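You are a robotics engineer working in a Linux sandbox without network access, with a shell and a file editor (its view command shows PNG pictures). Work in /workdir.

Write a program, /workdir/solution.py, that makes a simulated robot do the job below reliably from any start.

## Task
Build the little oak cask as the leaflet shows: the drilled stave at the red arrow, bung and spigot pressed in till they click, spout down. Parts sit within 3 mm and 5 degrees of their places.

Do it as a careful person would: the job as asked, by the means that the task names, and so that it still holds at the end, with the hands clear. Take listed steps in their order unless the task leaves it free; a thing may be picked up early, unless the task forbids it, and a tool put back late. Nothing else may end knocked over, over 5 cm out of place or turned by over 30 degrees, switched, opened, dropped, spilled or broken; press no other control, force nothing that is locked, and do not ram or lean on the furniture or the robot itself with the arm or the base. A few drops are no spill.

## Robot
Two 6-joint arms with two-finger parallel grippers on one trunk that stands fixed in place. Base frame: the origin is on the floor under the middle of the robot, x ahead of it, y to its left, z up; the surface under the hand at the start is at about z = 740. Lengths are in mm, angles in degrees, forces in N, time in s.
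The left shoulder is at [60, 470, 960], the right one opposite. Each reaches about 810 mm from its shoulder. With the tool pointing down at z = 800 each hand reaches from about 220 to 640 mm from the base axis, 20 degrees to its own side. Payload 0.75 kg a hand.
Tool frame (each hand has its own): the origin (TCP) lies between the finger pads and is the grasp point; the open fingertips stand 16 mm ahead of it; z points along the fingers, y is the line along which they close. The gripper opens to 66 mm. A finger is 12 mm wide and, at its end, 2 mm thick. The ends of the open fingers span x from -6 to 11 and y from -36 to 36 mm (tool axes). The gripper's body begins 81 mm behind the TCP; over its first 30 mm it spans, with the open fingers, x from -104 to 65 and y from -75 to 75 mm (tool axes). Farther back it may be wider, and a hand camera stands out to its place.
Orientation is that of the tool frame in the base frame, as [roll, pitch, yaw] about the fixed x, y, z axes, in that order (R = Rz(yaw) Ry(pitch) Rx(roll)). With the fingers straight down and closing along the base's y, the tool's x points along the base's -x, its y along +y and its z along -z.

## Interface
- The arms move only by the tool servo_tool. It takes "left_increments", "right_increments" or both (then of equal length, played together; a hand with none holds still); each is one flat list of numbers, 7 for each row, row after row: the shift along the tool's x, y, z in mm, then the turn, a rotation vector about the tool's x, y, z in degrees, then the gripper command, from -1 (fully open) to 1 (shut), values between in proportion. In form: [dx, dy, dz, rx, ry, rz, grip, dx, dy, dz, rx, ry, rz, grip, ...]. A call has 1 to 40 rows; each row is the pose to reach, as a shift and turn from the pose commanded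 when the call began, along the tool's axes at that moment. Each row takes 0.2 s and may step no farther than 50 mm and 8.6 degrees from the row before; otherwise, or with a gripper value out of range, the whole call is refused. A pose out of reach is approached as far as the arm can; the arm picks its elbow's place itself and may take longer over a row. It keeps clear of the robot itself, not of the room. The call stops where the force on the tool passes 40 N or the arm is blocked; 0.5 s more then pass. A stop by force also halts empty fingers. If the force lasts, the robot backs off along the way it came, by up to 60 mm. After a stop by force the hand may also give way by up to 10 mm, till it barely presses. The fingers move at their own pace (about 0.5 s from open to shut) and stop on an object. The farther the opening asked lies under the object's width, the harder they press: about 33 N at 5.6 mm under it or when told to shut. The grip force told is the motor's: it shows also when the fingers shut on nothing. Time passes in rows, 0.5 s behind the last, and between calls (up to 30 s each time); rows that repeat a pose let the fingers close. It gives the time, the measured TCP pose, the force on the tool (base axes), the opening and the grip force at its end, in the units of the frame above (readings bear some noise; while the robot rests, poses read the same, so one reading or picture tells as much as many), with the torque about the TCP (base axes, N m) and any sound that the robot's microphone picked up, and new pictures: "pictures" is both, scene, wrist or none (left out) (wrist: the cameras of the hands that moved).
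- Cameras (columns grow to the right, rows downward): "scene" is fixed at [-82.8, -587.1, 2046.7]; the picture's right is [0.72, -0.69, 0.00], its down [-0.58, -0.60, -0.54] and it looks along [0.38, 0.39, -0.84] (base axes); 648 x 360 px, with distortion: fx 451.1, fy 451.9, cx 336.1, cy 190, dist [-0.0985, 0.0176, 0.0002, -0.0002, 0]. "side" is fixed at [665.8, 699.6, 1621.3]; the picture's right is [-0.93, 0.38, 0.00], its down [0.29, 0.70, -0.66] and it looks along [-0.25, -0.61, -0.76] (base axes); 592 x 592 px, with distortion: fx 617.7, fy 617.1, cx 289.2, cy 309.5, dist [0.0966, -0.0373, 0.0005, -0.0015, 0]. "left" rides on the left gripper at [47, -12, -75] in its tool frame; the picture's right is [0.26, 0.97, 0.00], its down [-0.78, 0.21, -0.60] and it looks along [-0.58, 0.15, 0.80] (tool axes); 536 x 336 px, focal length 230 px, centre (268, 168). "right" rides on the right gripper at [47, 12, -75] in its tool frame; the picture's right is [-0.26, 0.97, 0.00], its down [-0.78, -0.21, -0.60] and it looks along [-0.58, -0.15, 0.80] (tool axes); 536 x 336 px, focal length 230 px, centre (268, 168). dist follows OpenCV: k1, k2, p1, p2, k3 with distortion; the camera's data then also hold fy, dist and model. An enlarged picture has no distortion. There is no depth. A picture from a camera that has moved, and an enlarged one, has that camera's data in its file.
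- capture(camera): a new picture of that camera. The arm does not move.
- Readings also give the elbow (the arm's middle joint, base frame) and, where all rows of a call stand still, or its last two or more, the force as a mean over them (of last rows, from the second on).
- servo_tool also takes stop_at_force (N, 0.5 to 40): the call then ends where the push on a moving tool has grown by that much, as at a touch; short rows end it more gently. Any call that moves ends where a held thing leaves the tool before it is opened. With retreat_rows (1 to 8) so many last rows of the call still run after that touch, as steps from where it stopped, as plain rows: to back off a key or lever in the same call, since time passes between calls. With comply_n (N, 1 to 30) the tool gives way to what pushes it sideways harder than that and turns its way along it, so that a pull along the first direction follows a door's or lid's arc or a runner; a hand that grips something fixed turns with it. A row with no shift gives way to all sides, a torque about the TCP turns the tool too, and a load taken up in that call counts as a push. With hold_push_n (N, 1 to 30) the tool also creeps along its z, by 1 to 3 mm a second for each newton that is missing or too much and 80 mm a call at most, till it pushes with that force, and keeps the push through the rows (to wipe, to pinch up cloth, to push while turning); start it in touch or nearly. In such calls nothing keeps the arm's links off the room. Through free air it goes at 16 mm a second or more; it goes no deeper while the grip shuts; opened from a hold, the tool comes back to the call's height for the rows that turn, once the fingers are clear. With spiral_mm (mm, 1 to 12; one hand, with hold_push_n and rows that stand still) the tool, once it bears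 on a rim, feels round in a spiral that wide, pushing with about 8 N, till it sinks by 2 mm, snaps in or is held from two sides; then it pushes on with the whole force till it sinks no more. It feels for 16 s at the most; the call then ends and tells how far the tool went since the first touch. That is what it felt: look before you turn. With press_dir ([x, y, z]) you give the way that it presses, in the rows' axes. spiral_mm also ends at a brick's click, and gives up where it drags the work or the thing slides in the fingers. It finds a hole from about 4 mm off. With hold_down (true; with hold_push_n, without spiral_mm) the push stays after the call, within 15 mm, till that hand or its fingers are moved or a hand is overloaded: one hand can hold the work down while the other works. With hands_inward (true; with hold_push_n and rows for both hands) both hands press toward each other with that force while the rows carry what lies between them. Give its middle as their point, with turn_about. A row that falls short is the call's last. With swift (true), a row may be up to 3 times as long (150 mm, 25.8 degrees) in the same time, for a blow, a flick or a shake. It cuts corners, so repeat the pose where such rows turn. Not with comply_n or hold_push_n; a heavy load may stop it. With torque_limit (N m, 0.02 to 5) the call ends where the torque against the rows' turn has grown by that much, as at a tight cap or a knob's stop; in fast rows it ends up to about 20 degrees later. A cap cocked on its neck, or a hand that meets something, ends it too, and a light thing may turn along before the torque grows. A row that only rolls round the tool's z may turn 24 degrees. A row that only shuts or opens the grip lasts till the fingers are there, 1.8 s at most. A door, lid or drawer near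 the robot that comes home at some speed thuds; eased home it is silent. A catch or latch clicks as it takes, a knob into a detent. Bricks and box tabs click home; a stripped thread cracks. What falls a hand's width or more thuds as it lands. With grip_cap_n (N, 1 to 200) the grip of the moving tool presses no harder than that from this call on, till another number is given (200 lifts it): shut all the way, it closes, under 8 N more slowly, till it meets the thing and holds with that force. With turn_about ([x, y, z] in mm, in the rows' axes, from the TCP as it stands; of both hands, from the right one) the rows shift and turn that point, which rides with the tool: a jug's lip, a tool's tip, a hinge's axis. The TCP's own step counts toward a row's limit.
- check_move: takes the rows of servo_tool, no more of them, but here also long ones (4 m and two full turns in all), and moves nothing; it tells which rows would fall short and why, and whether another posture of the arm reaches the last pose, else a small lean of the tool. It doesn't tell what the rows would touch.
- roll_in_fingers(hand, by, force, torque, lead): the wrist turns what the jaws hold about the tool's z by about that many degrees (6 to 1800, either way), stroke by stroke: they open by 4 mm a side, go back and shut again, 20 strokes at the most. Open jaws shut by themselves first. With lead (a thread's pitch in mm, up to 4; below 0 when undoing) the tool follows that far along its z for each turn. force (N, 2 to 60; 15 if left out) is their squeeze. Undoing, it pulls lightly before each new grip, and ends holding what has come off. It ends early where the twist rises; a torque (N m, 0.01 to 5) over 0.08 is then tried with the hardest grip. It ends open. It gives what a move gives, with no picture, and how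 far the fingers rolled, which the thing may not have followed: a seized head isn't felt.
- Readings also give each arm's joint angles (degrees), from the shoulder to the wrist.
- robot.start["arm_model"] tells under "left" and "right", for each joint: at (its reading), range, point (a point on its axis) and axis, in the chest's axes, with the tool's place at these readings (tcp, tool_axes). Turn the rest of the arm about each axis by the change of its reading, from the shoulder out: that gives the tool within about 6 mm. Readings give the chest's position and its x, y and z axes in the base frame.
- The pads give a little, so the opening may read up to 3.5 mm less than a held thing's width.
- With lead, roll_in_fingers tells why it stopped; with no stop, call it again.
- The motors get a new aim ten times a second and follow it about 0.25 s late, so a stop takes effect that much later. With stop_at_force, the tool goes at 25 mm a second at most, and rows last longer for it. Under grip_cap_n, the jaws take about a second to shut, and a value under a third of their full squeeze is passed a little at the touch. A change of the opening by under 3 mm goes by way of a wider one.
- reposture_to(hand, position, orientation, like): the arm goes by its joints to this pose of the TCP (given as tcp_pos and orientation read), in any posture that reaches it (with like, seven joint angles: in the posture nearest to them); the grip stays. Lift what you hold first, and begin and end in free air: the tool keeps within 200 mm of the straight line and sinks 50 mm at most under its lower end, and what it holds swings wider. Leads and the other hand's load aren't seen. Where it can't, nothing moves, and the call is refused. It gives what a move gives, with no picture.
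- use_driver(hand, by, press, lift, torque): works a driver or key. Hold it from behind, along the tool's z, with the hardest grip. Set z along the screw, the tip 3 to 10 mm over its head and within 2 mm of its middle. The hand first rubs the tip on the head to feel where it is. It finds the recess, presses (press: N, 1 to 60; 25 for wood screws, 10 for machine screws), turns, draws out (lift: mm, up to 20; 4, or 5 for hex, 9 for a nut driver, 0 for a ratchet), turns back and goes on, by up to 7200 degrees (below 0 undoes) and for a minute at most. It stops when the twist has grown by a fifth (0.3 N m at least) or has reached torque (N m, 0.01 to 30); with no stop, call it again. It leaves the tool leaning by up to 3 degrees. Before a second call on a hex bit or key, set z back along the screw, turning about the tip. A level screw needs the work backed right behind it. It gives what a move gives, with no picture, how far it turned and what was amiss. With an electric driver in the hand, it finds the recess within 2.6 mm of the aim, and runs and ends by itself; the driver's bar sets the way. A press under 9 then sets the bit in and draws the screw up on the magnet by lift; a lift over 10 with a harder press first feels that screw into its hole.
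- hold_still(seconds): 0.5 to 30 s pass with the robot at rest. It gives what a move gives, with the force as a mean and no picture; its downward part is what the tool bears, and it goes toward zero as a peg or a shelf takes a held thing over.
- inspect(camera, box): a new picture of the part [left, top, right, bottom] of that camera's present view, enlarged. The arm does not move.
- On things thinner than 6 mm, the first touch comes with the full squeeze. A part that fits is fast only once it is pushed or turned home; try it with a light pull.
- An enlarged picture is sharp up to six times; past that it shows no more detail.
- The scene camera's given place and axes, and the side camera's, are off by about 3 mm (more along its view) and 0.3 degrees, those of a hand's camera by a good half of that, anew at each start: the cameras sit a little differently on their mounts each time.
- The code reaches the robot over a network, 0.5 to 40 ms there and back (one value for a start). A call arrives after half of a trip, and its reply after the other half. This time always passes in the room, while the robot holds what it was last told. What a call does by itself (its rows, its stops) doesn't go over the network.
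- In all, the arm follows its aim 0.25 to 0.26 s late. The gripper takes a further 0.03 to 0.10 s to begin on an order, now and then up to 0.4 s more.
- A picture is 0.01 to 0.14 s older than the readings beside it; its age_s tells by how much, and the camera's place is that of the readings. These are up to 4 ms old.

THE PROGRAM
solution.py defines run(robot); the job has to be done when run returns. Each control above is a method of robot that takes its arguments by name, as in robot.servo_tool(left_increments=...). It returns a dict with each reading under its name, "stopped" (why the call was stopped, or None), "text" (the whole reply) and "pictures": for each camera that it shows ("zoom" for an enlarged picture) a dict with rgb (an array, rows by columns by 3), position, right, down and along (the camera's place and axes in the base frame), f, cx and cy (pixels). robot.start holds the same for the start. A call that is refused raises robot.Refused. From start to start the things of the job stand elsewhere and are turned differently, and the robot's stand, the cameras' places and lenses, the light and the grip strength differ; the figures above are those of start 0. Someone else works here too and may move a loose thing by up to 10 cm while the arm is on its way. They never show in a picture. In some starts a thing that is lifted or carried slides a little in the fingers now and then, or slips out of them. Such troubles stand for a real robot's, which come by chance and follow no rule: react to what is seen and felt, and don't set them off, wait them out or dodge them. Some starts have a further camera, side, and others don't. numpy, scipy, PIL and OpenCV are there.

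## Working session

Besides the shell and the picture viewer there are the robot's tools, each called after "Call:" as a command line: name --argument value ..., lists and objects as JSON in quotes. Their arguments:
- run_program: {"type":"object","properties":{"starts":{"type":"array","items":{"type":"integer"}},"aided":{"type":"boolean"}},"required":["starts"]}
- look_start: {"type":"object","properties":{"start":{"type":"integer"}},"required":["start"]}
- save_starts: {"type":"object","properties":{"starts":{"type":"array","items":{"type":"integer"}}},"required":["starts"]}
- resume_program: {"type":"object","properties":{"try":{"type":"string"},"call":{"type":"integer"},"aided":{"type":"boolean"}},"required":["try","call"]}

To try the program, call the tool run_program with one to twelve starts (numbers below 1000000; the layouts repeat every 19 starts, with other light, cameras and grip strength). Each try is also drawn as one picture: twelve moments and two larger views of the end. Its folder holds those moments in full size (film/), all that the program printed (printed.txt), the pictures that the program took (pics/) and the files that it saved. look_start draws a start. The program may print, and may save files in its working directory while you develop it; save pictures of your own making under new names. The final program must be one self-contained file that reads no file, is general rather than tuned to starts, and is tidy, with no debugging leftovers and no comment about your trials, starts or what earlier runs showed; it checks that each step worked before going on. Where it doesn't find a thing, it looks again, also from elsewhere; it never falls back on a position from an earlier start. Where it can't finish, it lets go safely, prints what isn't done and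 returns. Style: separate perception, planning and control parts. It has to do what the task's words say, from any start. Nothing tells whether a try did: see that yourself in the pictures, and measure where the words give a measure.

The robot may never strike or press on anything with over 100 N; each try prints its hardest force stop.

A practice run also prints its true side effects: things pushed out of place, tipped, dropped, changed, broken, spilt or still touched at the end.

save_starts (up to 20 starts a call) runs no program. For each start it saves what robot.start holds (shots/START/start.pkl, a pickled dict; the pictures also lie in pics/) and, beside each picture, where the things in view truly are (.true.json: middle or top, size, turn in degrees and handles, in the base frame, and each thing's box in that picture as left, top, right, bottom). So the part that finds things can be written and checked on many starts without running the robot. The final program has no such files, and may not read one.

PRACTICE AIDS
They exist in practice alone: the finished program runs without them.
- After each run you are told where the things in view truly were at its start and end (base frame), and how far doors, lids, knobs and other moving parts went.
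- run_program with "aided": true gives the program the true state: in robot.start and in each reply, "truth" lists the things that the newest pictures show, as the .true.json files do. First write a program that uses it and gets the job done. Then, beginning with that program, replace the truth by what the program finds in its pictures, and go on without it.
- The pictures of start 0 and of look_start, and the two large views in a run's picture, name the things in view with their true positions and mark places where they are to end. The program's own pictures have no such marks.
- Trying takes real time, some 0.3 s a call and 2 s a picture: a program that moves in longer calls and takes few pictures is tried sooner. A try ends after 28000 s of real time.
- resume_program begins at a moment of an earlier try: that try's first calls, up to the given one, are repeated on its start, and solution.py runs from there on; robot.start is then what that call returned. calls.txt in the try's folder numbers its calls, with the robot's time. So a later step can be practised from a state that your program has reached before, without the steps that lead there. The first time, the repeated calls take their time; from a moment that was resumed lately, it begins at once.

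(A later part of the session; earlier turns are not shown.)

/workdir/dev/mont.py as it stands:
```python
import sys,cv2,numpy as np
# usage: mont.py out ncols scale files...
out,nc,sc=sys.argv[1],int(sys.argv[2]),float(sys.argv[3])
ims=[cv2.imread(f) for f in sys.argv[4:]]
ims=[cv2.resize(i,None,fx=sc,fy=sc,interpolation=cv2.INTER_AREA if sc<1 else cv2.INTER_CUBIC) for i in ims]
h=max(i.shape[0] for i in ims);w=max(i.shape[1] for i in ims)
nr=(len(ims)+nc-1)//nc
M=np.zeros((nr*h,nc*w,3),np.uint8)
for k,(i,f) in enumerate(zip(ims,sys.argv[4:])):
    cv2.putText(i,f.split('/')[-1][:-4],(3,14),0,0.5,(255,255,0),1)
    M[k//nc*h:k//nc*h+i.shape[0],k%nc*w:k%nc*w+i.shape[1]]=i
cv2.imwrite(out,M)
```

Call:
run_program --starts '[0]'

```text
start 0: the program crashed; ended at 3 s after 10 calls; force stops 0; side effects: none; picture: runs/004_start0/film.png
truly, at the start (base frame, mm): tap stave middle [447.0, 170.0, 836.0], turned -90.0 degrees; oak stave middle [474.0, 140.0, 776.0], turned -72.0 degrees; oak stave middle [507.0, 350.0, 758.0], turned -176.0 degrees; oak stave middle [672.0, 308.0, 755.0], turned -89.0 degrees; oak stave middle [552.0, 224.0, 836.0], turned -90.0 degrees; oak stave middle [628.0, 254.0, 763.0], turned 154.0 degrees; oak stave middle [639.0, 70.0, 753.0], turned 31.0 degrees; oak stave middle [397.0, 364.0, 756.0], turned 121.0 degrees; oak stave middle [412.0, 404.0, 764.0], turned -169.0 degrees; oak stave middle [460.0, 228.0, 774.0], turned 80.0 degrees; iron hoop middle [566.0, -406.0, 760.0], turned 19.0 degrees; steel hoop middle [359.0, -115.0, 758.0], turned 96.0 degrees; brass hoop middle [355.0, -335.0, 758.0], turned -30.0 degrees; charred stick middle [358.0, 223.0, 813.0], turned -90.0 degrees; cask lid middle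 [600.0, -199.0, 766.0], turned -16.0 degrees; cork bung middle [321.0, 145.0, 764.0], turned -43.0 degrees
truly, at the end (base frame, mm): tap stave middle [447.0, 170.0, 836.0], turned -90.0 degrees; oak stave middle [474.0, 140.0, 776.0], turned -72.0 degrees; oak stave middle [507.0, 350.0, 758.0], turned -176.0 degrees; oak stave middle [672.0, 308.0, 755.0], turned -89.0 degrees; oak stave middle [552.0, 224.0, 836.0], turned -90.0 degrees; oak stave middle [628.0, 254.0, 763.0], turned 154.0 degrees; oak stave middle [639.0, 70.0, 753.0], turned 31.0 degrees; oak stave middle [397.0, 364.0, 756.0], turned 121.0 degrees; oak stave middle [412.0, 404.0, 764.0], turned -169.0 degrees; oak stave middle [460.0, 228.0, 774.0], turned 80.0 degrees; iron hoop middle [566.0, -406.0, 760.0], turned 19.0 degrees; steel hoop middle [359.0, -115.0, 758.0], turned 96.0 degrees; brass hoop middle [355.0, -335.0, 758.0], turned -30.0 degrees; charred stick middle [358.0, 223.0, 813.0], turned -90.0 degrees; cask lid middle [600.0, -199.0, 766.0], turned -16.0 degrees; cork bung middle [321.0, 145.0, 764.0], turned -43.0 degrees
right cmd [540.  10. 950.] err [-48.9 -14.8  14.4] [-0.   8.5  0.3] F [-2.0, -2.5, 1.0] w 65.6 None
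right cmd [440.   0. 900.] err [43.2 -6.9 52.3] [ -0.6 -33.    0.7] F [-2.5, -1.8, -2.1] w 65.6 None
Traceback (most recent call last):
  File "solution.py", line 45, in run
    zoom(R,[380,0,770],100,'b2')
    ~~~~^^^^^^^^^^^^^^^^^^^^^^^^
  File "solution.py", line 35, in zoom
    r=a.r.inspect(camera=a.h,box=[int(max(0,u[0]-w)),int(max(0,u[1]-h)),int(min(536,u[0]+w)),int(min(336,u[1]+h))]);sv(n,r)
Refused: -237 is not a number from 0 to 336
```

```bash
cd /workdir; cat > dev/kin.py <<'E'
import numpy as np
from scipy.spatial.transform import Rotation as Rot
def rpy(o): return Rot.from_euler('xyz',o,degrees=True).as_matrix()
def rv(v): return Rot.from_rotvec(np.asarray(v,float),degrees=True).as_matrix()
def rvof(R): return Rot.from_matrix(R).as_rotvec(degrees=True)
DOWN=np.diag([-1.,1,-1])
def Rz(a): return rv([0,0,a])
def Ry(a): return rv([0,a,0])
def Rx(a): return rv([a,0,0])
SH={'left':np.array([60,470,960.]),'right':np.array([60,-470,960.])}
SG={'left':-1,'right':1}
LU=np.hypot(59.55,300);AU=np.degrees(np.arctan2(59.55,300));LF=300;LT=199.8
W0=np.array([[0,0,1.],[0,1,0],[-1,0,0]])@np.diag([-1.,1,1])*1
W0=np.array([[0,0,1.],[0,1,0],[-1,0,0]])
def fk(h,q):
    s=SG[h]
    R1=Rz(s*q[0]);R2=R1@Ry(q[1]);e=SH[h]+R2@[59.55,0,300]
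    R3=R2@Ry(q[2]-90);w=e+R3@[LF,0,0]
    R=R3@Rx(s*q[3])@Ry(q[4])@Rx(s*q[5])@W0
    return w+LT*R[:,2],R,e,w
LO=np.array([-175,-104,2,-175,-105,-175.]);HI=np.array([175,70,178,175,126,175.])
def ik(h,p,R):
    s=SG[h];d=p-LT*R[:,2]-SH[h];D=np.linalg.norm(d)
    if D>LU+LF-1:return []
    az=np.degrees(np.arctan2(d[1],d[0]));el=np.degrees(np.arctan2(np.hypot(d[0],d[1]),d[2]))
    a=np.degrees(np.arccos((LU**2+D*D-LF**2)/(2*LU*D)));b=np.degrees(np.arccos((LU**2+LF**2-D*D)/(2*LU*LF)))
    q1=el-a-AU;q2=180-b+AU
    M=(Rz(az)@Ry(q1+q2-90)).T@R@W0.T
    out=[]
    for f in(1,-1):
        q4=f*np.degrees(np.arccos(np.clip(M[0,0],-1,1)))
        q3=np.degrees(np.arctan2(f*M[1,0],-f*M[2,0]));q5=np.degrees(np.arctan2(f*M[0,1],f*M[0,2]))
        q=np.array([s*az,q1,q2,s*q3,q4,s*q5])
        if (q>=LO).all() and (q<=HI).all():out.append(q)
    return out
if __name__=='__main__':
    import pickle
    for s in [0,13,16]:
        d=pickle.load(open(f'shots/{s}/start.pkl','rb'))
        for h in SH:
            q=np.delete(d[h+'_joint angles'],2);p,R,e,w=fk(h,q)
            print(h,(p-d[h+'_tcp_pos']).round(1),rvof(R@rpy(d[h+'_orientation']).T).round(1),(e-d[h+'_elbow']).round(1),q,ik(h,np.array(d[h+'_tcp_pos']),rpy(d[h+'_orientation'])))
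    print(fk('right',[52.1, 29.8, 53.2, -19.1, 82.7, 52.2])[0],Rot.from_matrix(fk('right',[52.1, 29.8, 53.2, -19.1, 82.7, 52.2])[1]).as_euler('xyz',degrees=True))
E
python3 dev/kin.py; cd runs/004_start0;  python3 ../../dev/mont.py ../../tmp/m.png 2 1 z00.png z10.png z01.png z11.png z02.png z12.png; python3 -c "
import cv2
cv2.imwrite('../../tmp/m.png',cv2.imread('../../tmp/m.png')[::-1,::-1])"
```

```text
left [-0.2 -0.  -0.5] [0.  0.1 0. ] [ 0.9 -0.1 -0.2] [33.1 -0.4 90.6  0.  91.1 33. ] [array([ 3.31063481e+01, -4.32210652e-01,  9.05441313e+01, -4.23568273e-02,
        9.11079795e+01,  3.29998711e+01])]
right [-0.4  0.3  0.3] [0.1 0.  0.1] [-0.2  0.1 -1.2] [54.8 29.7 57.3  0.2 94.3 54.3] [array([54.76135862, 29.7172906 , 57.33631052,  0.14907065, 94.28347968,
       54.36290394])]
left [-0.1 -0.1 -0.1] [-0.   0.1 -0. ] [ 1.5  2.5 -4.1] [-4.420e+01  3.200e+00  1.013e+02 -1.000e-01  7.710e+01 -4.400e+01] [array([-4.42345312e+01,  3.14874533e+00,  1.01337319e+02, -4.67513012e-02,
        7.69998078e+01, -4.40138237e+01])]
right [-0.  -0.6 -0.1] [-0.1  0.1 -0. ] [-1.8  1.8 -1.3] [41.9 12.8 80.7  0.  87.8 41.7] [array([4.19575991e+01, 1.28102283e+01, 8.06627770e+01, 2.54562006e-03,
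       8.77311297e+01, 4.17511881e+01])]
left [-0.6 -0.1 -0.1] [ 0.  0. -0.] [-2.  -0.1  1. ] [-55.8   2.2  96.9  -0.1  82.4 -55.6] [array([-5.57489544e+01,  2.27302456e+00,  9.67927731e+01, -6.37178609e-02,
        8.24328373e+01, -5.55303121e+01])]
right [-0.1 -0.2 -0. ] [-0.   0.1  0. ] [ 1.2 -1.7  1.2] [55.1 31.7 53.6  0.2 96.1 54.6] [array([55.12295002, 31.71249298, 53.57652628,  0.15562283, 96.04736139,
       54.62968576])]
[ 446.90965995  -78.55959917 1044.51502728] [-179.41268635   23.81330357 -179.9252939 ]
```

View /workdir/tmp/m.png

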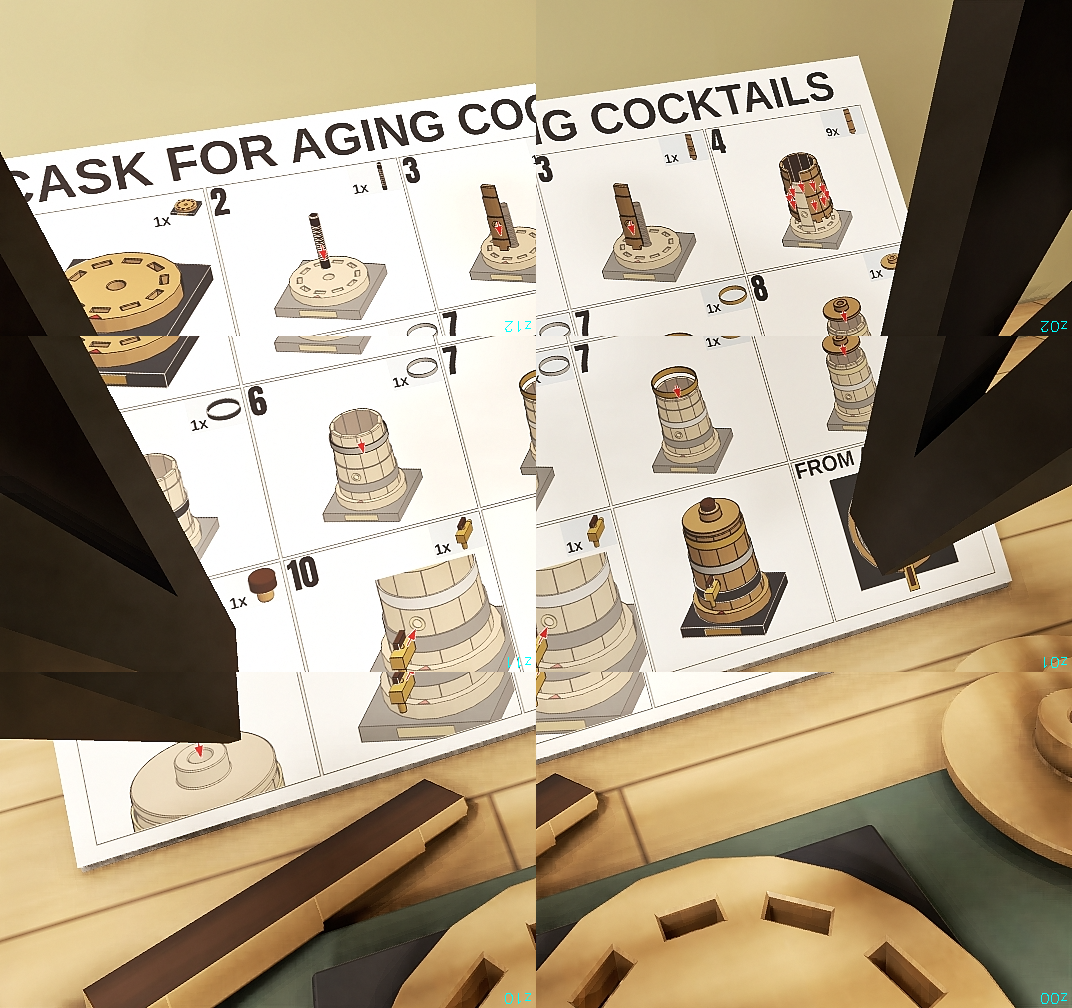

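```bash
cd /workdir; cat > dev/base.py <<'E'
import cv2, pickle, time
def proj(c,P):
    d=np.asarray(P,float)-c['position']; z=d@c['along']
    x=(d@c['right'])/z;y=(d@c['down'])/z
    if 'dist' in c:
        k=c['dist'];r2=x*x+y*y;g=1+k[0]*r2+k[1]*r2*r2
        x,y=x*g+2*k[2]*x*y+k[3]*(r2+2*x*x),y*g+k[2]*(r2+2*y*y)+2*k[3]*x*y
    return np.stack([c['cx']+c['f']*x, c['cy']+c.get('fy',c['f'])*y],-1)
SHOTS={}
def sv(n,r,c='zoom'):
    cv2.imwrite(n+'.png', r['pictures'][c]['rgb'][:,:,::-1]); SHOTS[n]=r['pictures'][c]
    pickle.dump(r['pictures'][c],open(n+'.pkl','wb'))
class Arm:
    def __init__(s,robot,h):
        s.r=robot;s.h=h;s.last=robot.start;s.p,s.R=s.meas();s.g=-1;s.q=np.delete(s.last[h+'_joint angles'],2)
    def meas(s): return np.array(s.last[s.h+'_tcp_pos']),rpy(s.last[s.h+'_orientation'])
    def rows(s,poses,**kw):
        rows=[[*(s.R.T@(p-s.p)),*rvof(s.R.T@R),s.g] for p,R in poses]
        s.last=s.r.servo_tool(**{s.h+'_increments':[float(x) for r in rows for x in r]},**kw)
        s.p,s.R=p,R=poses[-1]
        m,M=s.meas();s.q=np.delete(s.last[s.h+'_joint angles'],2)
        print(s.h[0],'cmd',p.round(1),'err',(m-p).round(1),rvof(M@R.T).round(1),'F',s.last[s.h+'_force'],'w',s.last[s.h+'_gripper_width'],s.last['stopped'] or '')
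        return s.last
    def go(s,p=None,R=None,g=None,step=40,astep=8,hold=0,**kw):
        p=s.p if p is None else np.array(p,float);R=s.R if R is None else R
        assert ik(s.h,p,R),('no ik',p)
        if g is not None:s.g=g
        d=p-s.p;w=rvof(s.R.T@R)
        n=max(1,int(np.ceil(max(np.linalg.norm(d)/step,np.linalg.norm(w)/astep))))
        return s.rows([(s.p+d*min(k,n)/n,s.R@rv(w*min(k,n)/n)) for k in range(1,n+1+hold)],**kw)
def camof(a):
    p,R=a.meas(); s=1 if a.h=='left' else -1
    return dict(position=p+R@[47,-12*s,-75],right=R@[.26*s,.97,0],down=R@[-.78,.21*s,-.6],along=R@[-.58,.15*s,.8],f=230,cx=268,cy=168)
def zoomc(robot,name,c,P,mm,n,W=536,H=336):
    u=proj(c,P);z=(np.asarray(P)-c['position'])@c['along'];h=c['f']*mm/z/2;w=h*W/H
    box=[int(max(0,u[0]-w)),int(max(0,u[1]-h)),int(min(W,u[0]+w)),int(min(H,u[1]+h))]
    try: r=robot.inspect(camera=name,box=box);sv(n,r);return r
    except robot.Refused as e: print(n,'refused',box,e)
def zoom(a,P,mm,n): return zoomc(a.r,a.h,camof(a),P,mm,n)
def zoomf(robot,name,P,mm,n):
    c=robot.start['pictures'][name];return zoomc(robot,name,c,P,mm,n,c['rgb'].shape[1],c['rgb'].shape[0])
E
sed '/^if __name__/,$d' dev/kin.py > dev/kin0.py
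cat dev/kin0.py dev/base.py > solution.py; cat >> solution.py <<'E'
def run(robot):
    R=Arm(robot,'right');L=Arm(robot,'left')
    zoomf(robot,'side',[510,0,780],200,'s0')
    zoomf(robot,'side',[370,0,770],160,'s1')
    zoomf(robot,'side',[340,190,790],160,'s2')
    zoomf(robot,'side',[507,350,758],200,'s3')
    r=R.go([440,-30,860],Ry(10)@DOWN,pictures='wrist');sv('b0',r,'right')
    zoom(R,[510,0,780],180,'b1')
    r=R.go([320,-30,850],Ry(10)@DOWN,pictures='wrist');sv('b3',r,'right')
    zoom(R,[380,0,770],100,'b4')
    zoom(R,[510,0,780],130,'b5')
    r=R.go([380,-70,830],Rz(90)@Ry(-30)@DOWN,pictures='wrist');sv('b6',r,'right')
    zoom(R,[370,0,770],100,'b7')
    zoom(R,[447,170,830],200,'b8')
    zoom(R,[350,190,800],160,'b9')
    r=L.go([470,400,900],Rz(-20)@Ry(10)@DOWN,pictures='wrist');sv('c0',r,'left')
    zoom(L,[507,350,758],150,'c1')
    r=L.go([300,340,900],Rz(-40)@Ry(-10)@DOWN,pictures='wrist');sv('c2',r,'left')
    zoom(L,[447,170,830],200,'c3')
    zoom(L,[350,190,800],160,'c4')
    zoom(L,[400,380,760],160,'c5')
E
```

```text
(no output)
```

Call:
run_program --starts '[0]'

```text
start 0: the program crashed; ended at 0 s after 4 calls; force stops 0; side effects: none; picture: runs/005_start0/film.png
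truly, at the start (base frame, mm): tap stave middle [447.0, 170.0, 836.0], turned -90.0 degrees; oak stave middle [474.0, 140.0, 776.0], turned -72.0 degrees; oak stave middle [507.0, 350.0, 758.0], turned -176.0 degrees; oak stave middle [672.0, 308.0, 755.0], turned -89.0 degrees; oak stave middle [552.0, 224.0, 836.0], turned -90.0 degrees; oak stave middle [628.0, 254.0, 763.0], turned 154.0 degrees; oak stave middle [639.0, 70.0, 753.0], turned 31.0 degrees; oak stave middle [397.0, 364.0, 756.0], turned 121.0 degrees; oak stave middle [412.0, 404.0, 764.0], turned -169.0 degrees; oak stave middle [460.0, 228.0, 774.0], turned 80.0 degrees; iron hoop middle [566.0, -406.0, 760.0], turned 19.0 degrees; steel hoop middle [359.0, -115.0, 758.0], turned 96.0 degrees; brass hoop middle [355.0, -335.0, 758.0], turned -30.0 degrees; charred stick middle [358.0, 223.0, 813.0], turned -90.0 degrees; cask lid middle [600.0, -199.0, 766.0], turned -16.0 degrees; cork bung middle [321.0, 145.0, 764.0], turned -43.0 degrees
truly, at the end (base frame, mm): tap stave middle [447.0, 170.0, 836.0], turned -90.0 degrees; oak stave middle [474.0, 140.0, 776.0], turned -72.0 degrees; oak stave middle [507.0, 350.0, 758.0], turned -176.0 degrees; oak stave middle [672.0, 308.0, 755.0], turned -89.0 degrees; oak stave middle [552.0, 224.0, 836.0], turned -90.0 degrees; oak stave middle [628.0, 254.0, 763.0], turned 154.0 degrees; oak stave middle [639.0, 70.0, 753.0], turned 31.0 degrees; oak stave middle [397.0, 364.0, 756.0], turned 121.0 degrees; oak stave middle [412.0, 404.0, 764.0], turned -169.0 degrees; oak stave middle [460.0, 228.0, 774.0], turned 80.0 degrees; iron hoop middle [566.0, -406.0, 760.0], turned 19.0 degrees; steel hoop middle [359.0, -115.0, 758.0], turned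 96.0 degrees; brass hoop middle [355.0, -335.0, 758.0], turned -30.0 degrees; charred stick middle [358.0, 223.0, 813.0], turned -90.0 degrees; cask lid middle [600.0, -199.0, 766.0], turned -16.0 degrees; cork bung middle [321.0, 145.0, 764.0], turned -43.0 degrees
Traceback (most recent call last):
  File "solution.py", line 83, in run
    r=R.go([440,-30,860],Ry(10)@DOWN,pictures='wrist');sv('b0',r,'right')
  File "solution.py", line 61, in go
    assert ik(s.h,p,R),('no ik',p)
           ~~^^^^^^^^^
AssertionError: ('no ik', array([440., -30., 860.]))
```

```bash
cd /workdir/runs; cd $(ls -d * | tail -1); pwd; python3 ../../dev/mont.py ../../tmp/m.png 3 1 b0.png b1.png b3.png b4.png b5.png b7.png b8.png b9.png c0.png c1.png c3.png c4.png;  python3 ../../dev/mont.py ../../tmp/m2.png 2 1 s?.png
```

```text
/workdir/runs/005_start0[ WARN:0@0.019] global loadsave.cpp:275 findDecoder imread_('b0.png'): can't open/read file: check file path/integrity
[ WARN:0@0.020] global loadsave.cpp:275 findDecoder imread_('b1.png'): can't open/read file: check file path/integrity
[ WARN:0@0.020] global loadsave.cpp:275 findDecoder imread_('b3.png'): can't open/read file: check file path/integrity
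[ WARN:0@0.020] global loadsave.cpp:275 findDecoder imread_('b4.png'): can't open/read file: check file path/integrity
[ WARN:0@0.020] global loadsave.cpp:275 findDecoder imread_('b5.png'): can't open/read file: check file path/integrity
[ WARN:0@0.020] global loadsave.cpp:275 findDecoder imread_('b7.png'): can't open/read file: check file path/integrity
[ WARN:0@0.020] global loadsave.cpp:275 findDecoder imread_('b8.png'): can't open/read file: check file path/integrity
[ WARN:0@0.020] global loadsave.cpp:275 findDecoder imread_('b9.png'): can't open/read file: check file path/integrity
[ WARN:0@0.020] global loadsave.cpp:275 findDecoder imread_('c0.png'): can't open/read file: check file path/integrity
[ WARN:0@0.020] global loadsave.cpp:275 findDecoder imread_('c1.png'): can't open/read file: check file path/integrity
[ WARN:0@0.020] global loadsave.cpp:275 findDecoder imread_('c3.png'): can't open/read file: check file path/integrity
[ WARN:0@0.020] global loadsave.cpp:275 findDecoder imread_('c4.png'): can't open/read file: check file path/integrity
Traceback (most recent call last):
  File "/workdir/runs/005_start0/../../dev/mont.py", line 5, in <module>
    ims=[cv2.resize(i,None,fx=sc,fy=sc,interpolation=cv2.INTER_AREA if sc<1 else cv2.INTER_CUBIC) for i in ims]
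         ~~~~~~~~~~^^^^^^^^^^^^^^^^^^^^^^^^^^^^^^^^^^^^^^^^^^^^^^^^^^^^^^^^^^^^^^^^^^^^^^^^^^^^^^
cv2.error: OpenCV(4.12.0) /io/opencv/modules/imgproc/src/resize.cpp:4208: error: (-215:Assertion failed) !ssize.empty() in function 'resize'
```

View /workdir/tmp/m.png

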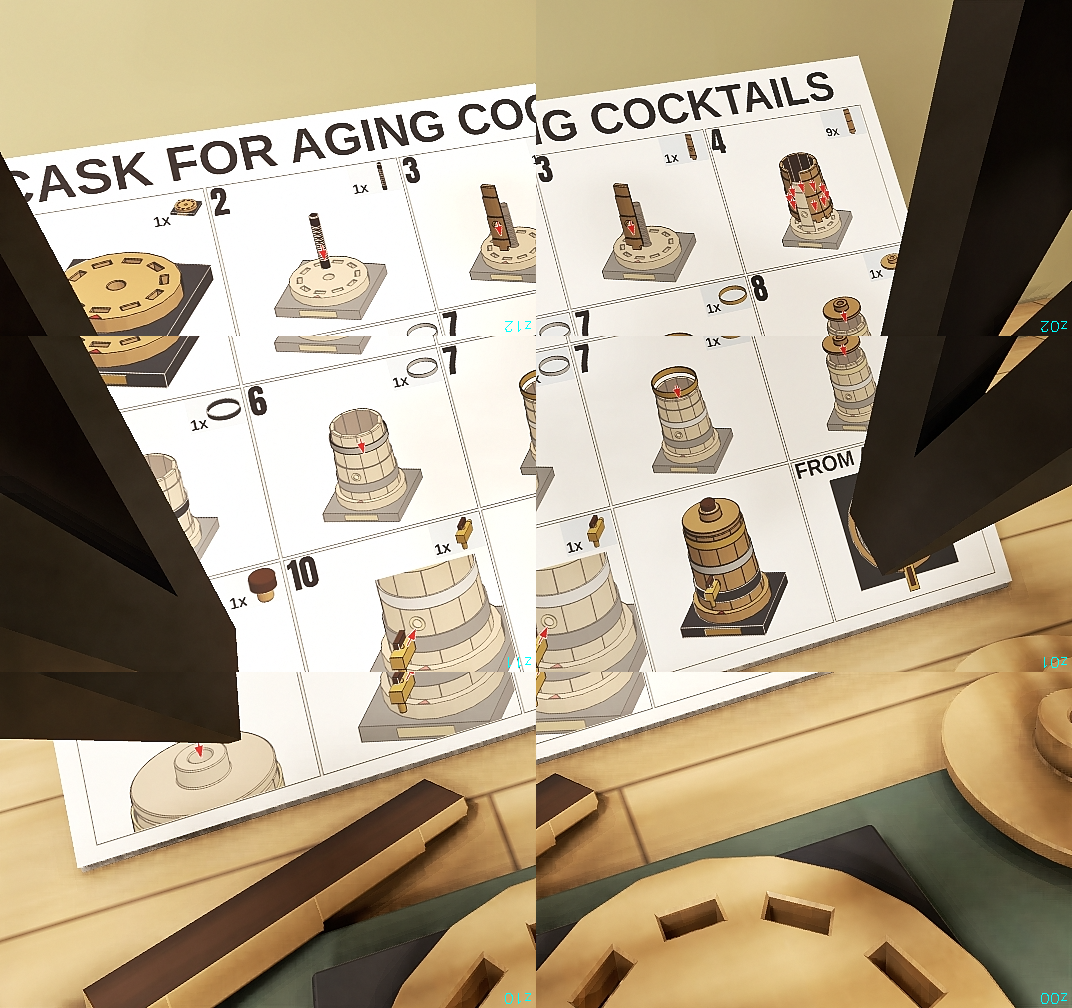

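View /workdir/tmp/m2.png

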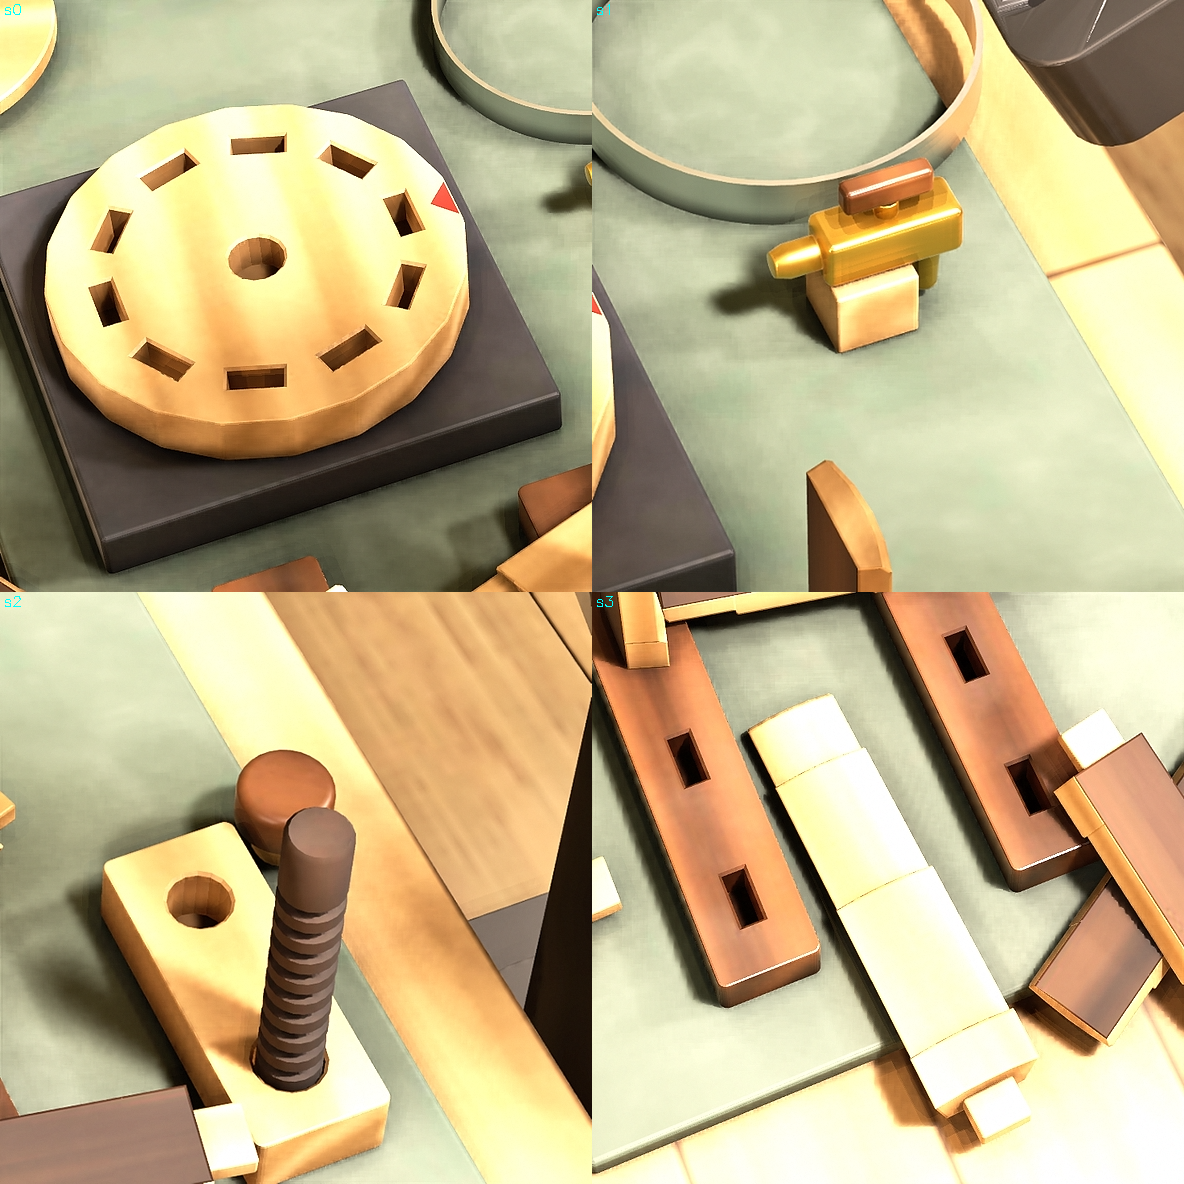

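```bash
cd /workdir; cat dev/kin0.py dev/base.py > solution.py; cat >> solution.py <<'E'
def run(robot):
    R=Arm(robot,'right');L=Arm(robot,'left')
    for i,P in enumerate([[510,0,785],[370,0,770],[358,200,780],[358,223,840],[321,145,764],[507,400,758],[507,300,758],[600,-199,766],[566,-406,760],[359,-115,758],[355,-335,758],[447,170,870],[447,170,800],[552,224,870],[552,224,800],[447,380,770],[552,380,770],[447,170,770],[552,170,770]]):
        zoomf(robot,'side',P,150,f's{i:02d}')
    r=R.go([450,-40,850],Rz(40)@Ry(-5)@DOWN,pictures='wrist');sv('b0',r,'right')
    zoom(R,[510,0,780],180,'b1')
    r=R.go([340,-10,850],Ry(10)@DOWN,pictures='wrist');sv('b3',r,'right')
    zoom(R,[370,0,770],100,'b4')
    zoom(R,[510,0,780],130,'b5')
    r=R.go([370,-70,820],Rz(90)@Ry(-20)@DOWN,pictures='wrist');sv('b6',r,'right')
    zoom(R,[370,0,770],100,'b7')
    zoom(R,[447,170,830],200,'b8')
    zoom(R,[350,190,800],160,'b9')
    r=L.go([470,400,880],Rz(-20)@Ry(10)@DOWN,pictures='wrist');sv('c0',r,'left')
    zoom(L,[507,350,758],150,'c1')
    r=L.go([470,400,950]);L.go([300,300,950])
    r=L.go([300,300,880],Rz(-40)@Ry(-10)@DOWN,pictures='wrist');sv('c2',r,'left')
    zoom(L,[447,170,830],200,'c3')
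    zoom(L,[350,190,800],160,'c4')
    zoom(L,[400,380,760],160,'c5')
E
cat > dev/last.sh <<'E'
ls -d /workdir/runs/* | tail -1
E
```

```text
(no output)
```

Call:
run_program --starts '[0]'

```text
start 0: the program ran to its end; ended at 14 s after 36 calls; force stops 0; side effects: none; picture: runs/006_start0/film.png
truly, at the start (base frame, mm): tap stave middle [447.0, 170.0, 836.0], turned -90.0 degrees; oak stave middle [474.0, 140.0, 776.0], turned -72.0 degrees; oak stave middle [507.0, 350.0, 758.0], turned -176.0 degrees; oak stave middle [672.0, 308.0, 755.0], turned -89.0 degrees; oak stave middle [552.0, 224.0, 836.0], turned -90.0 degrees; oak stave middle [628.0, 254.0, 763.0], turned 154.0 degrees; oak stave middle [639.0, 70.0, 753.0], turned 31.0 degrees; oak stave middle [397.0, 364.0, 756.0], turned 121.0 degrees; oak stave middle [412.0, 404.0, 764.0], turned -169.0 degrees; oak stave middle [460.0, 228.0, 774.0], turned 80.0 degrees; iron hoop middle [566.0, -406.0, 760.0], turned 19.0 degrees; steel hoop middle [359.0, -115.0, 758.0], turned 96.0 degrees; brass hoop middle [355.0, -335.0, 758.0], turned -30.0 degrees; charred stick middle [358.0, 223.0, 813.0], turned -90.0 degrees; cask lid middle [600.0, -199.0, 766.0], turned -16.0 degrees; cork bung middle [321.0, 145.0, 764.0], turned -43.0 degrees
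truly, at the end (base frame, mm): tap stave middle [447.0, 170.0, 836.0], turned -90.0 degrees; oak stave middle [474.0, 140.0, 776.0], turned -72.0 degrees; oak stave middle [507.0, 350.0, 758.0], turned -176.0 degrees; oak stave middle [672.0, 308.0, 755.0], turned -89.0 degrees; oak stave middle [552.0, 224.0, 836.0], turned -90.0 degrees; oak stave middle [628.0, 254.0, 763.0], turned 154.0 degrees; oak stave middle [639.0, 70.0, 753.0], turned 31.0 degrees; oak stave middle [397.0, 364.0, 756.0], turned 121.0 degrees; oak stave middle [412.0, 404.0, 764.0], turned -169.0 degrees; oak stave middle [460.0, 228.0, 774.0], turned 80.0 degrees; iron hoop middle [566.0, -406.0, 760.0], turned 19.0 degrees; steel hoop middle [359.0, -115.0, 758.0], turned 96.0 degrees; brass hoop middle [355.0, -335.0, 758.0], turned -30.0 degrees; charred stick middle [358.0, 223.0, 813.0], turned -90.0 degrees; cask lid middle [600.0, -199.0, 766.0], turned -16.0 degrees; cork bung middle [321.0, 145.0, 764.0], turned -43.0 degrees
r cmd [450. -40. 850.] err [-4.7  0.1  2.3] [-0.1  0.2 -0.4] F [-7.0, -7.4, -0.1] w 65.6 
r cmd [340. -10. 850.] err [ 1.1 -0.7 -6.4] [-0.4  0.1  0.6] F [4.5, 5.4, -0.9] w 65.6 
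r cmd [370. -70. 820.] err [-1.1  1.4 -6.8] [-0.4  0.4  0.1] F [4.7, 5.2, -2.7] w 65.6 
l cmd [470. 400. 880.] err [-2.5 -0.9  1. ] [-0.6  0.6  0.2] F [-5.9, 1.3, -0.3] w 66.0 
l cmd [470. 400. 950.] err [-0.8 -1.4 -8.9] [-0.4  1.5  0.1] F [-0.8, -0.1, -2.7] w 66.0 
l cmd [300. 300. 950.] err [ 2.9 -0.6 -1.2] [-0.  -0.1 -0.2] F [4.5, -2.6, 0.7] w 66.0 
l cmd [300. 300. 880.] err [ 2.4 -1.5  1.2] [0.1 0.1 0.3] F [4.4, -3.4, -0.2] w 66.0
```

```bash
cd $(sh /workdir/dev/last.sh); pwd; rm ../../tmp/m*.png; python3 ../../dev/mont.py ../../tmp/m.png 3 1 b0.png b1.png b3.png b4.png b5.png b7.png b8.png b9.png c0.png c1.png c3.png c4.png 2>&1 | tail -1
```

```text
/workdir/runs/006_start0
```

View /workdir/tmp/m.png

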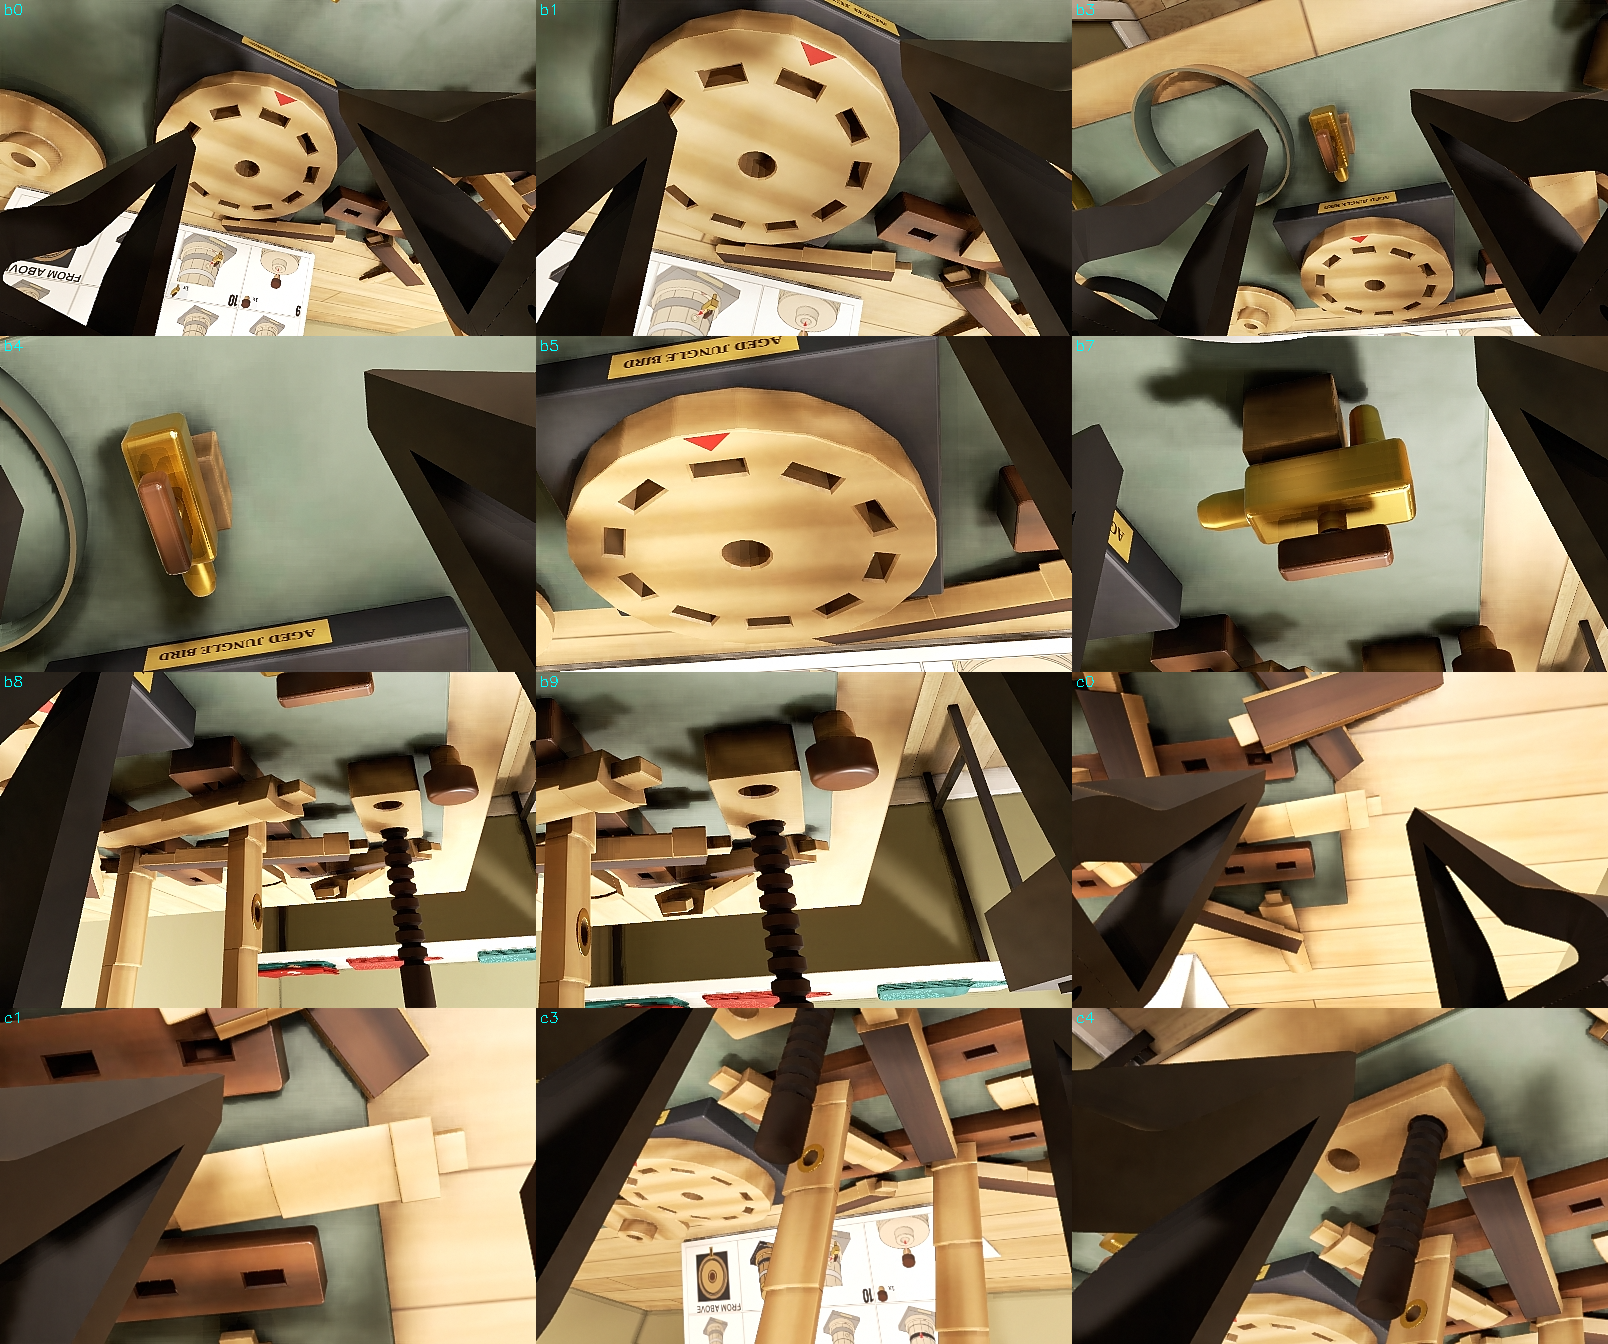

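```bash
cd $(sh /workdir/dev/last.sh); python3 ../../dev/mont.py ../../tmp/m.png 3 1 s05.png s06.png s07.png s08.png s09.png s11.png; python3 - <<'E'
import pickle
for n in ['s00','s05','b1','b4']:
    c=pickle.load(open(n+'.pkl','rb'));print({k:v for k,v in c.items() if k!='rgb'})
E
```

```text
{'position': array([ 665.8,  699.6, 1621.3]), 'right': array([-0.925,  0.38 ,  0.   ]), 'down': array([ 0.2869,  0.6983, -0.6558]), 'along': array([-0.2492, -0.6066, -0.755 ]), 'f': 4302.2, 'cx': 776.3, 'cy': 240.4, 'age_s': 0.118}
{'position': array([ 665.8,  699.6, 1621.3]), 'right': array([-0.925,  0.38 ,  0.   ]), 'down': array([ 0.2869,  0.6983, -0.6558]), 'along': array([-0.2492, -0.6066, -0.755 ]), 'f': 3477.1, 'cx': 168.1, 'cy': -940.2, 'age_s': 0.125}
{'position': array([396.4, -64. , 923.2]), 'right': array([-0.4188,  0.9078,  0.0242]), 'down': array([0.6896, 0.3006, 0.6589]), 'along': array([ 0.5908,  0.2926, -0.7519]), 'f': 360.4, 'cx': 253.9, 'cy': 163.3, 'age_s': 0.135}
{'position': array([307.4,   2.2, 926.5]), 'right': array([ 0.2451,  0.9681, -0.051 ]), 'down': array([ 0.8703, -0.1964,  0.4517]), 'along': array([ 0.4272, -0.155 , -0.8907]), 'f': 551.9, 'cx': 196.0, 'cy': 223.2, 'age_s': 0.126}
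```

View /workdir/tmp/m.png

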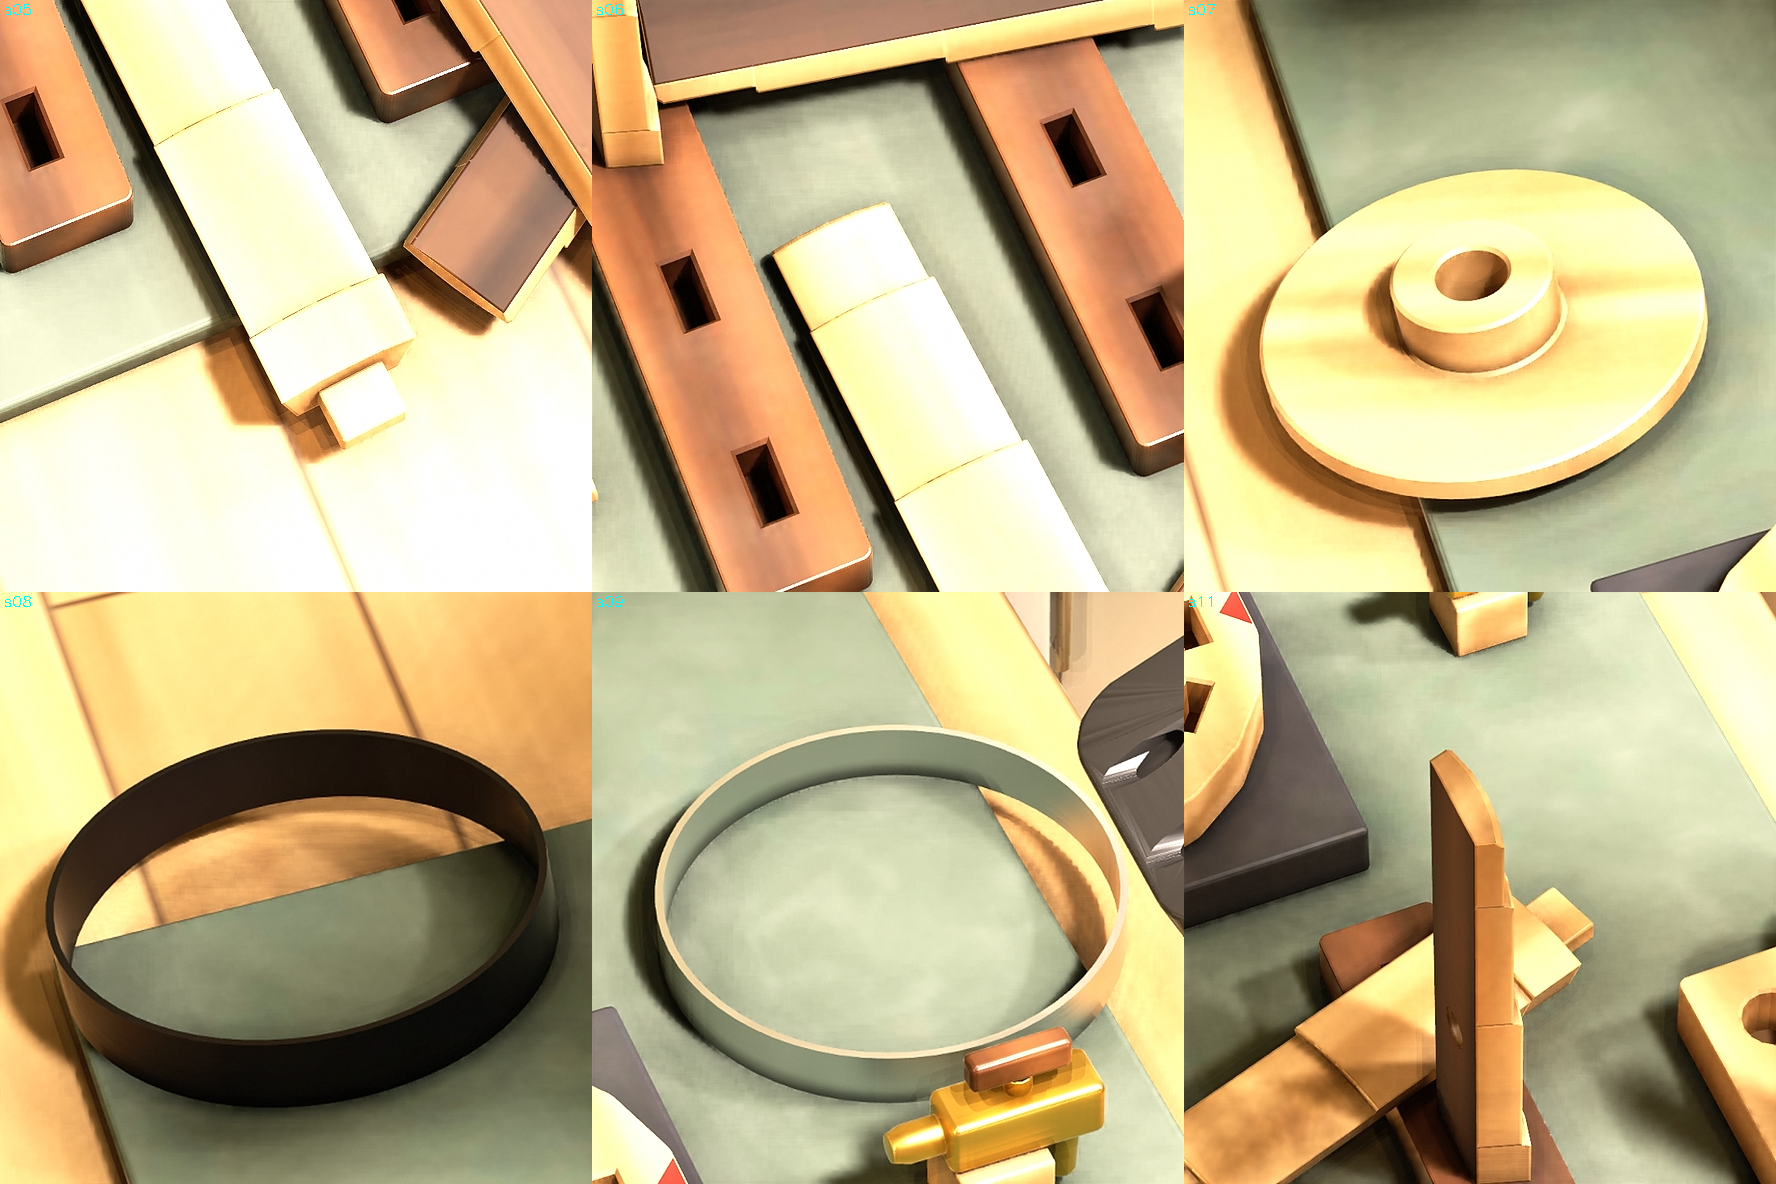

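```bash
cd /workdir; cat > dev/ortho.py <<'E'
import pickle,cv2,numpy as np,sys
exec(open('/workdir/dev/kin0.py').read());exec(open('/workdir/dev/base.py').read())
def ortho(c,O,u,v,ur,vr,s=4,grid=10):
    U,V=np.meshgrid(np.arange(ur[0],ur[1],1/s),np.arange(vr[1],vr[0],-1/s))
    P=np.array(O,float)+U[...,None]*np.array(u,float)+V[...,None]*np.array(v,float)
    m=proj(c,P).astype(np.float32)
    im=cv2.remap(c['rgb'][:,:,::-1].copy(),m[...,0],m[...,1],cv2.INTER_CUBIC)
    o=im.copy()
    for a in range(int(np.ceil(ur[0]/grid))*grid,ur[1],grid):
        x=int(round((a-ur[0])*s));cv2.line(o,(x,0),(x,9999),(255,0,0),1)
        if a%(2*grid)==0:cv2.putText(im,str(a),(x-10,10),0,.35,(255,0,0));cv2.putText(o,str(a),(x-10,10),0,.35,(255,0,0))
    for a in range(int(np.ceil(vr[0]/grid))*grid,vr[1],grid):
        y=int(round((vr[1]-a)*s));cv2.line(o,(0,y),(9999,y),(255,0,0),1)
        if a%(2*grid)==0:cv2.putText(im,str(a),(0,y),0,.35,(255,0,0));cv2.putText(o,str(a),(0,y),0,.35,(255,0,0))
    return cv2.addWeighted(im,.75,o,.25,0)
def ld(n): return pickle.load(open(n+'.pkl','rb'))
def hit(c,px,z):
    d=c['along']+c['right']*(px[0]-c['cx'])/c['f']+c['down']*(px[1]-c['cy'])/c['f']
    return c['position']+d*(z-c['position'][2])/d[2]
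E
python3 - <<'E'
exec(open('dev/ortho.py').read())
d='runs/005_start0/';e='runs/006_start0/'
c=ld(d+'s0')
for n,px,z in [('hole',(257,258),788),('plinth bl bottom',(108,572),750),('plinth br bottom',(561,428),750),('plinth bl top',(105,538),770),('plinth br top',(561,393),770),('plinth tr top',(402,81),770)]: print(n,hit(c,px,z).round(1))
a=ortho(ld(e+'s00'),[0,0,788],[1,0,0],[0,1,0],(420,600),(-100,80),4)
b=ortho(ld(d+'s3'),[0,0,768],[1,0,0],[0,1,0],(410,590),(260,440),4)
cv2.imwrite('tmp/m.png',np.hstack([a,b]))
E
```

```text
hole [518.9 -15.5 788. ]
plinth bl bottom [598.7  63.1 750. ]
plinth br bottom [439.9  64.  750. ]
plinth bl top [597.5  64.4 770. ]
plinth br top [439.7  64.8 770. ]
plinth tr top [440.9 -92.2 770. ]
```

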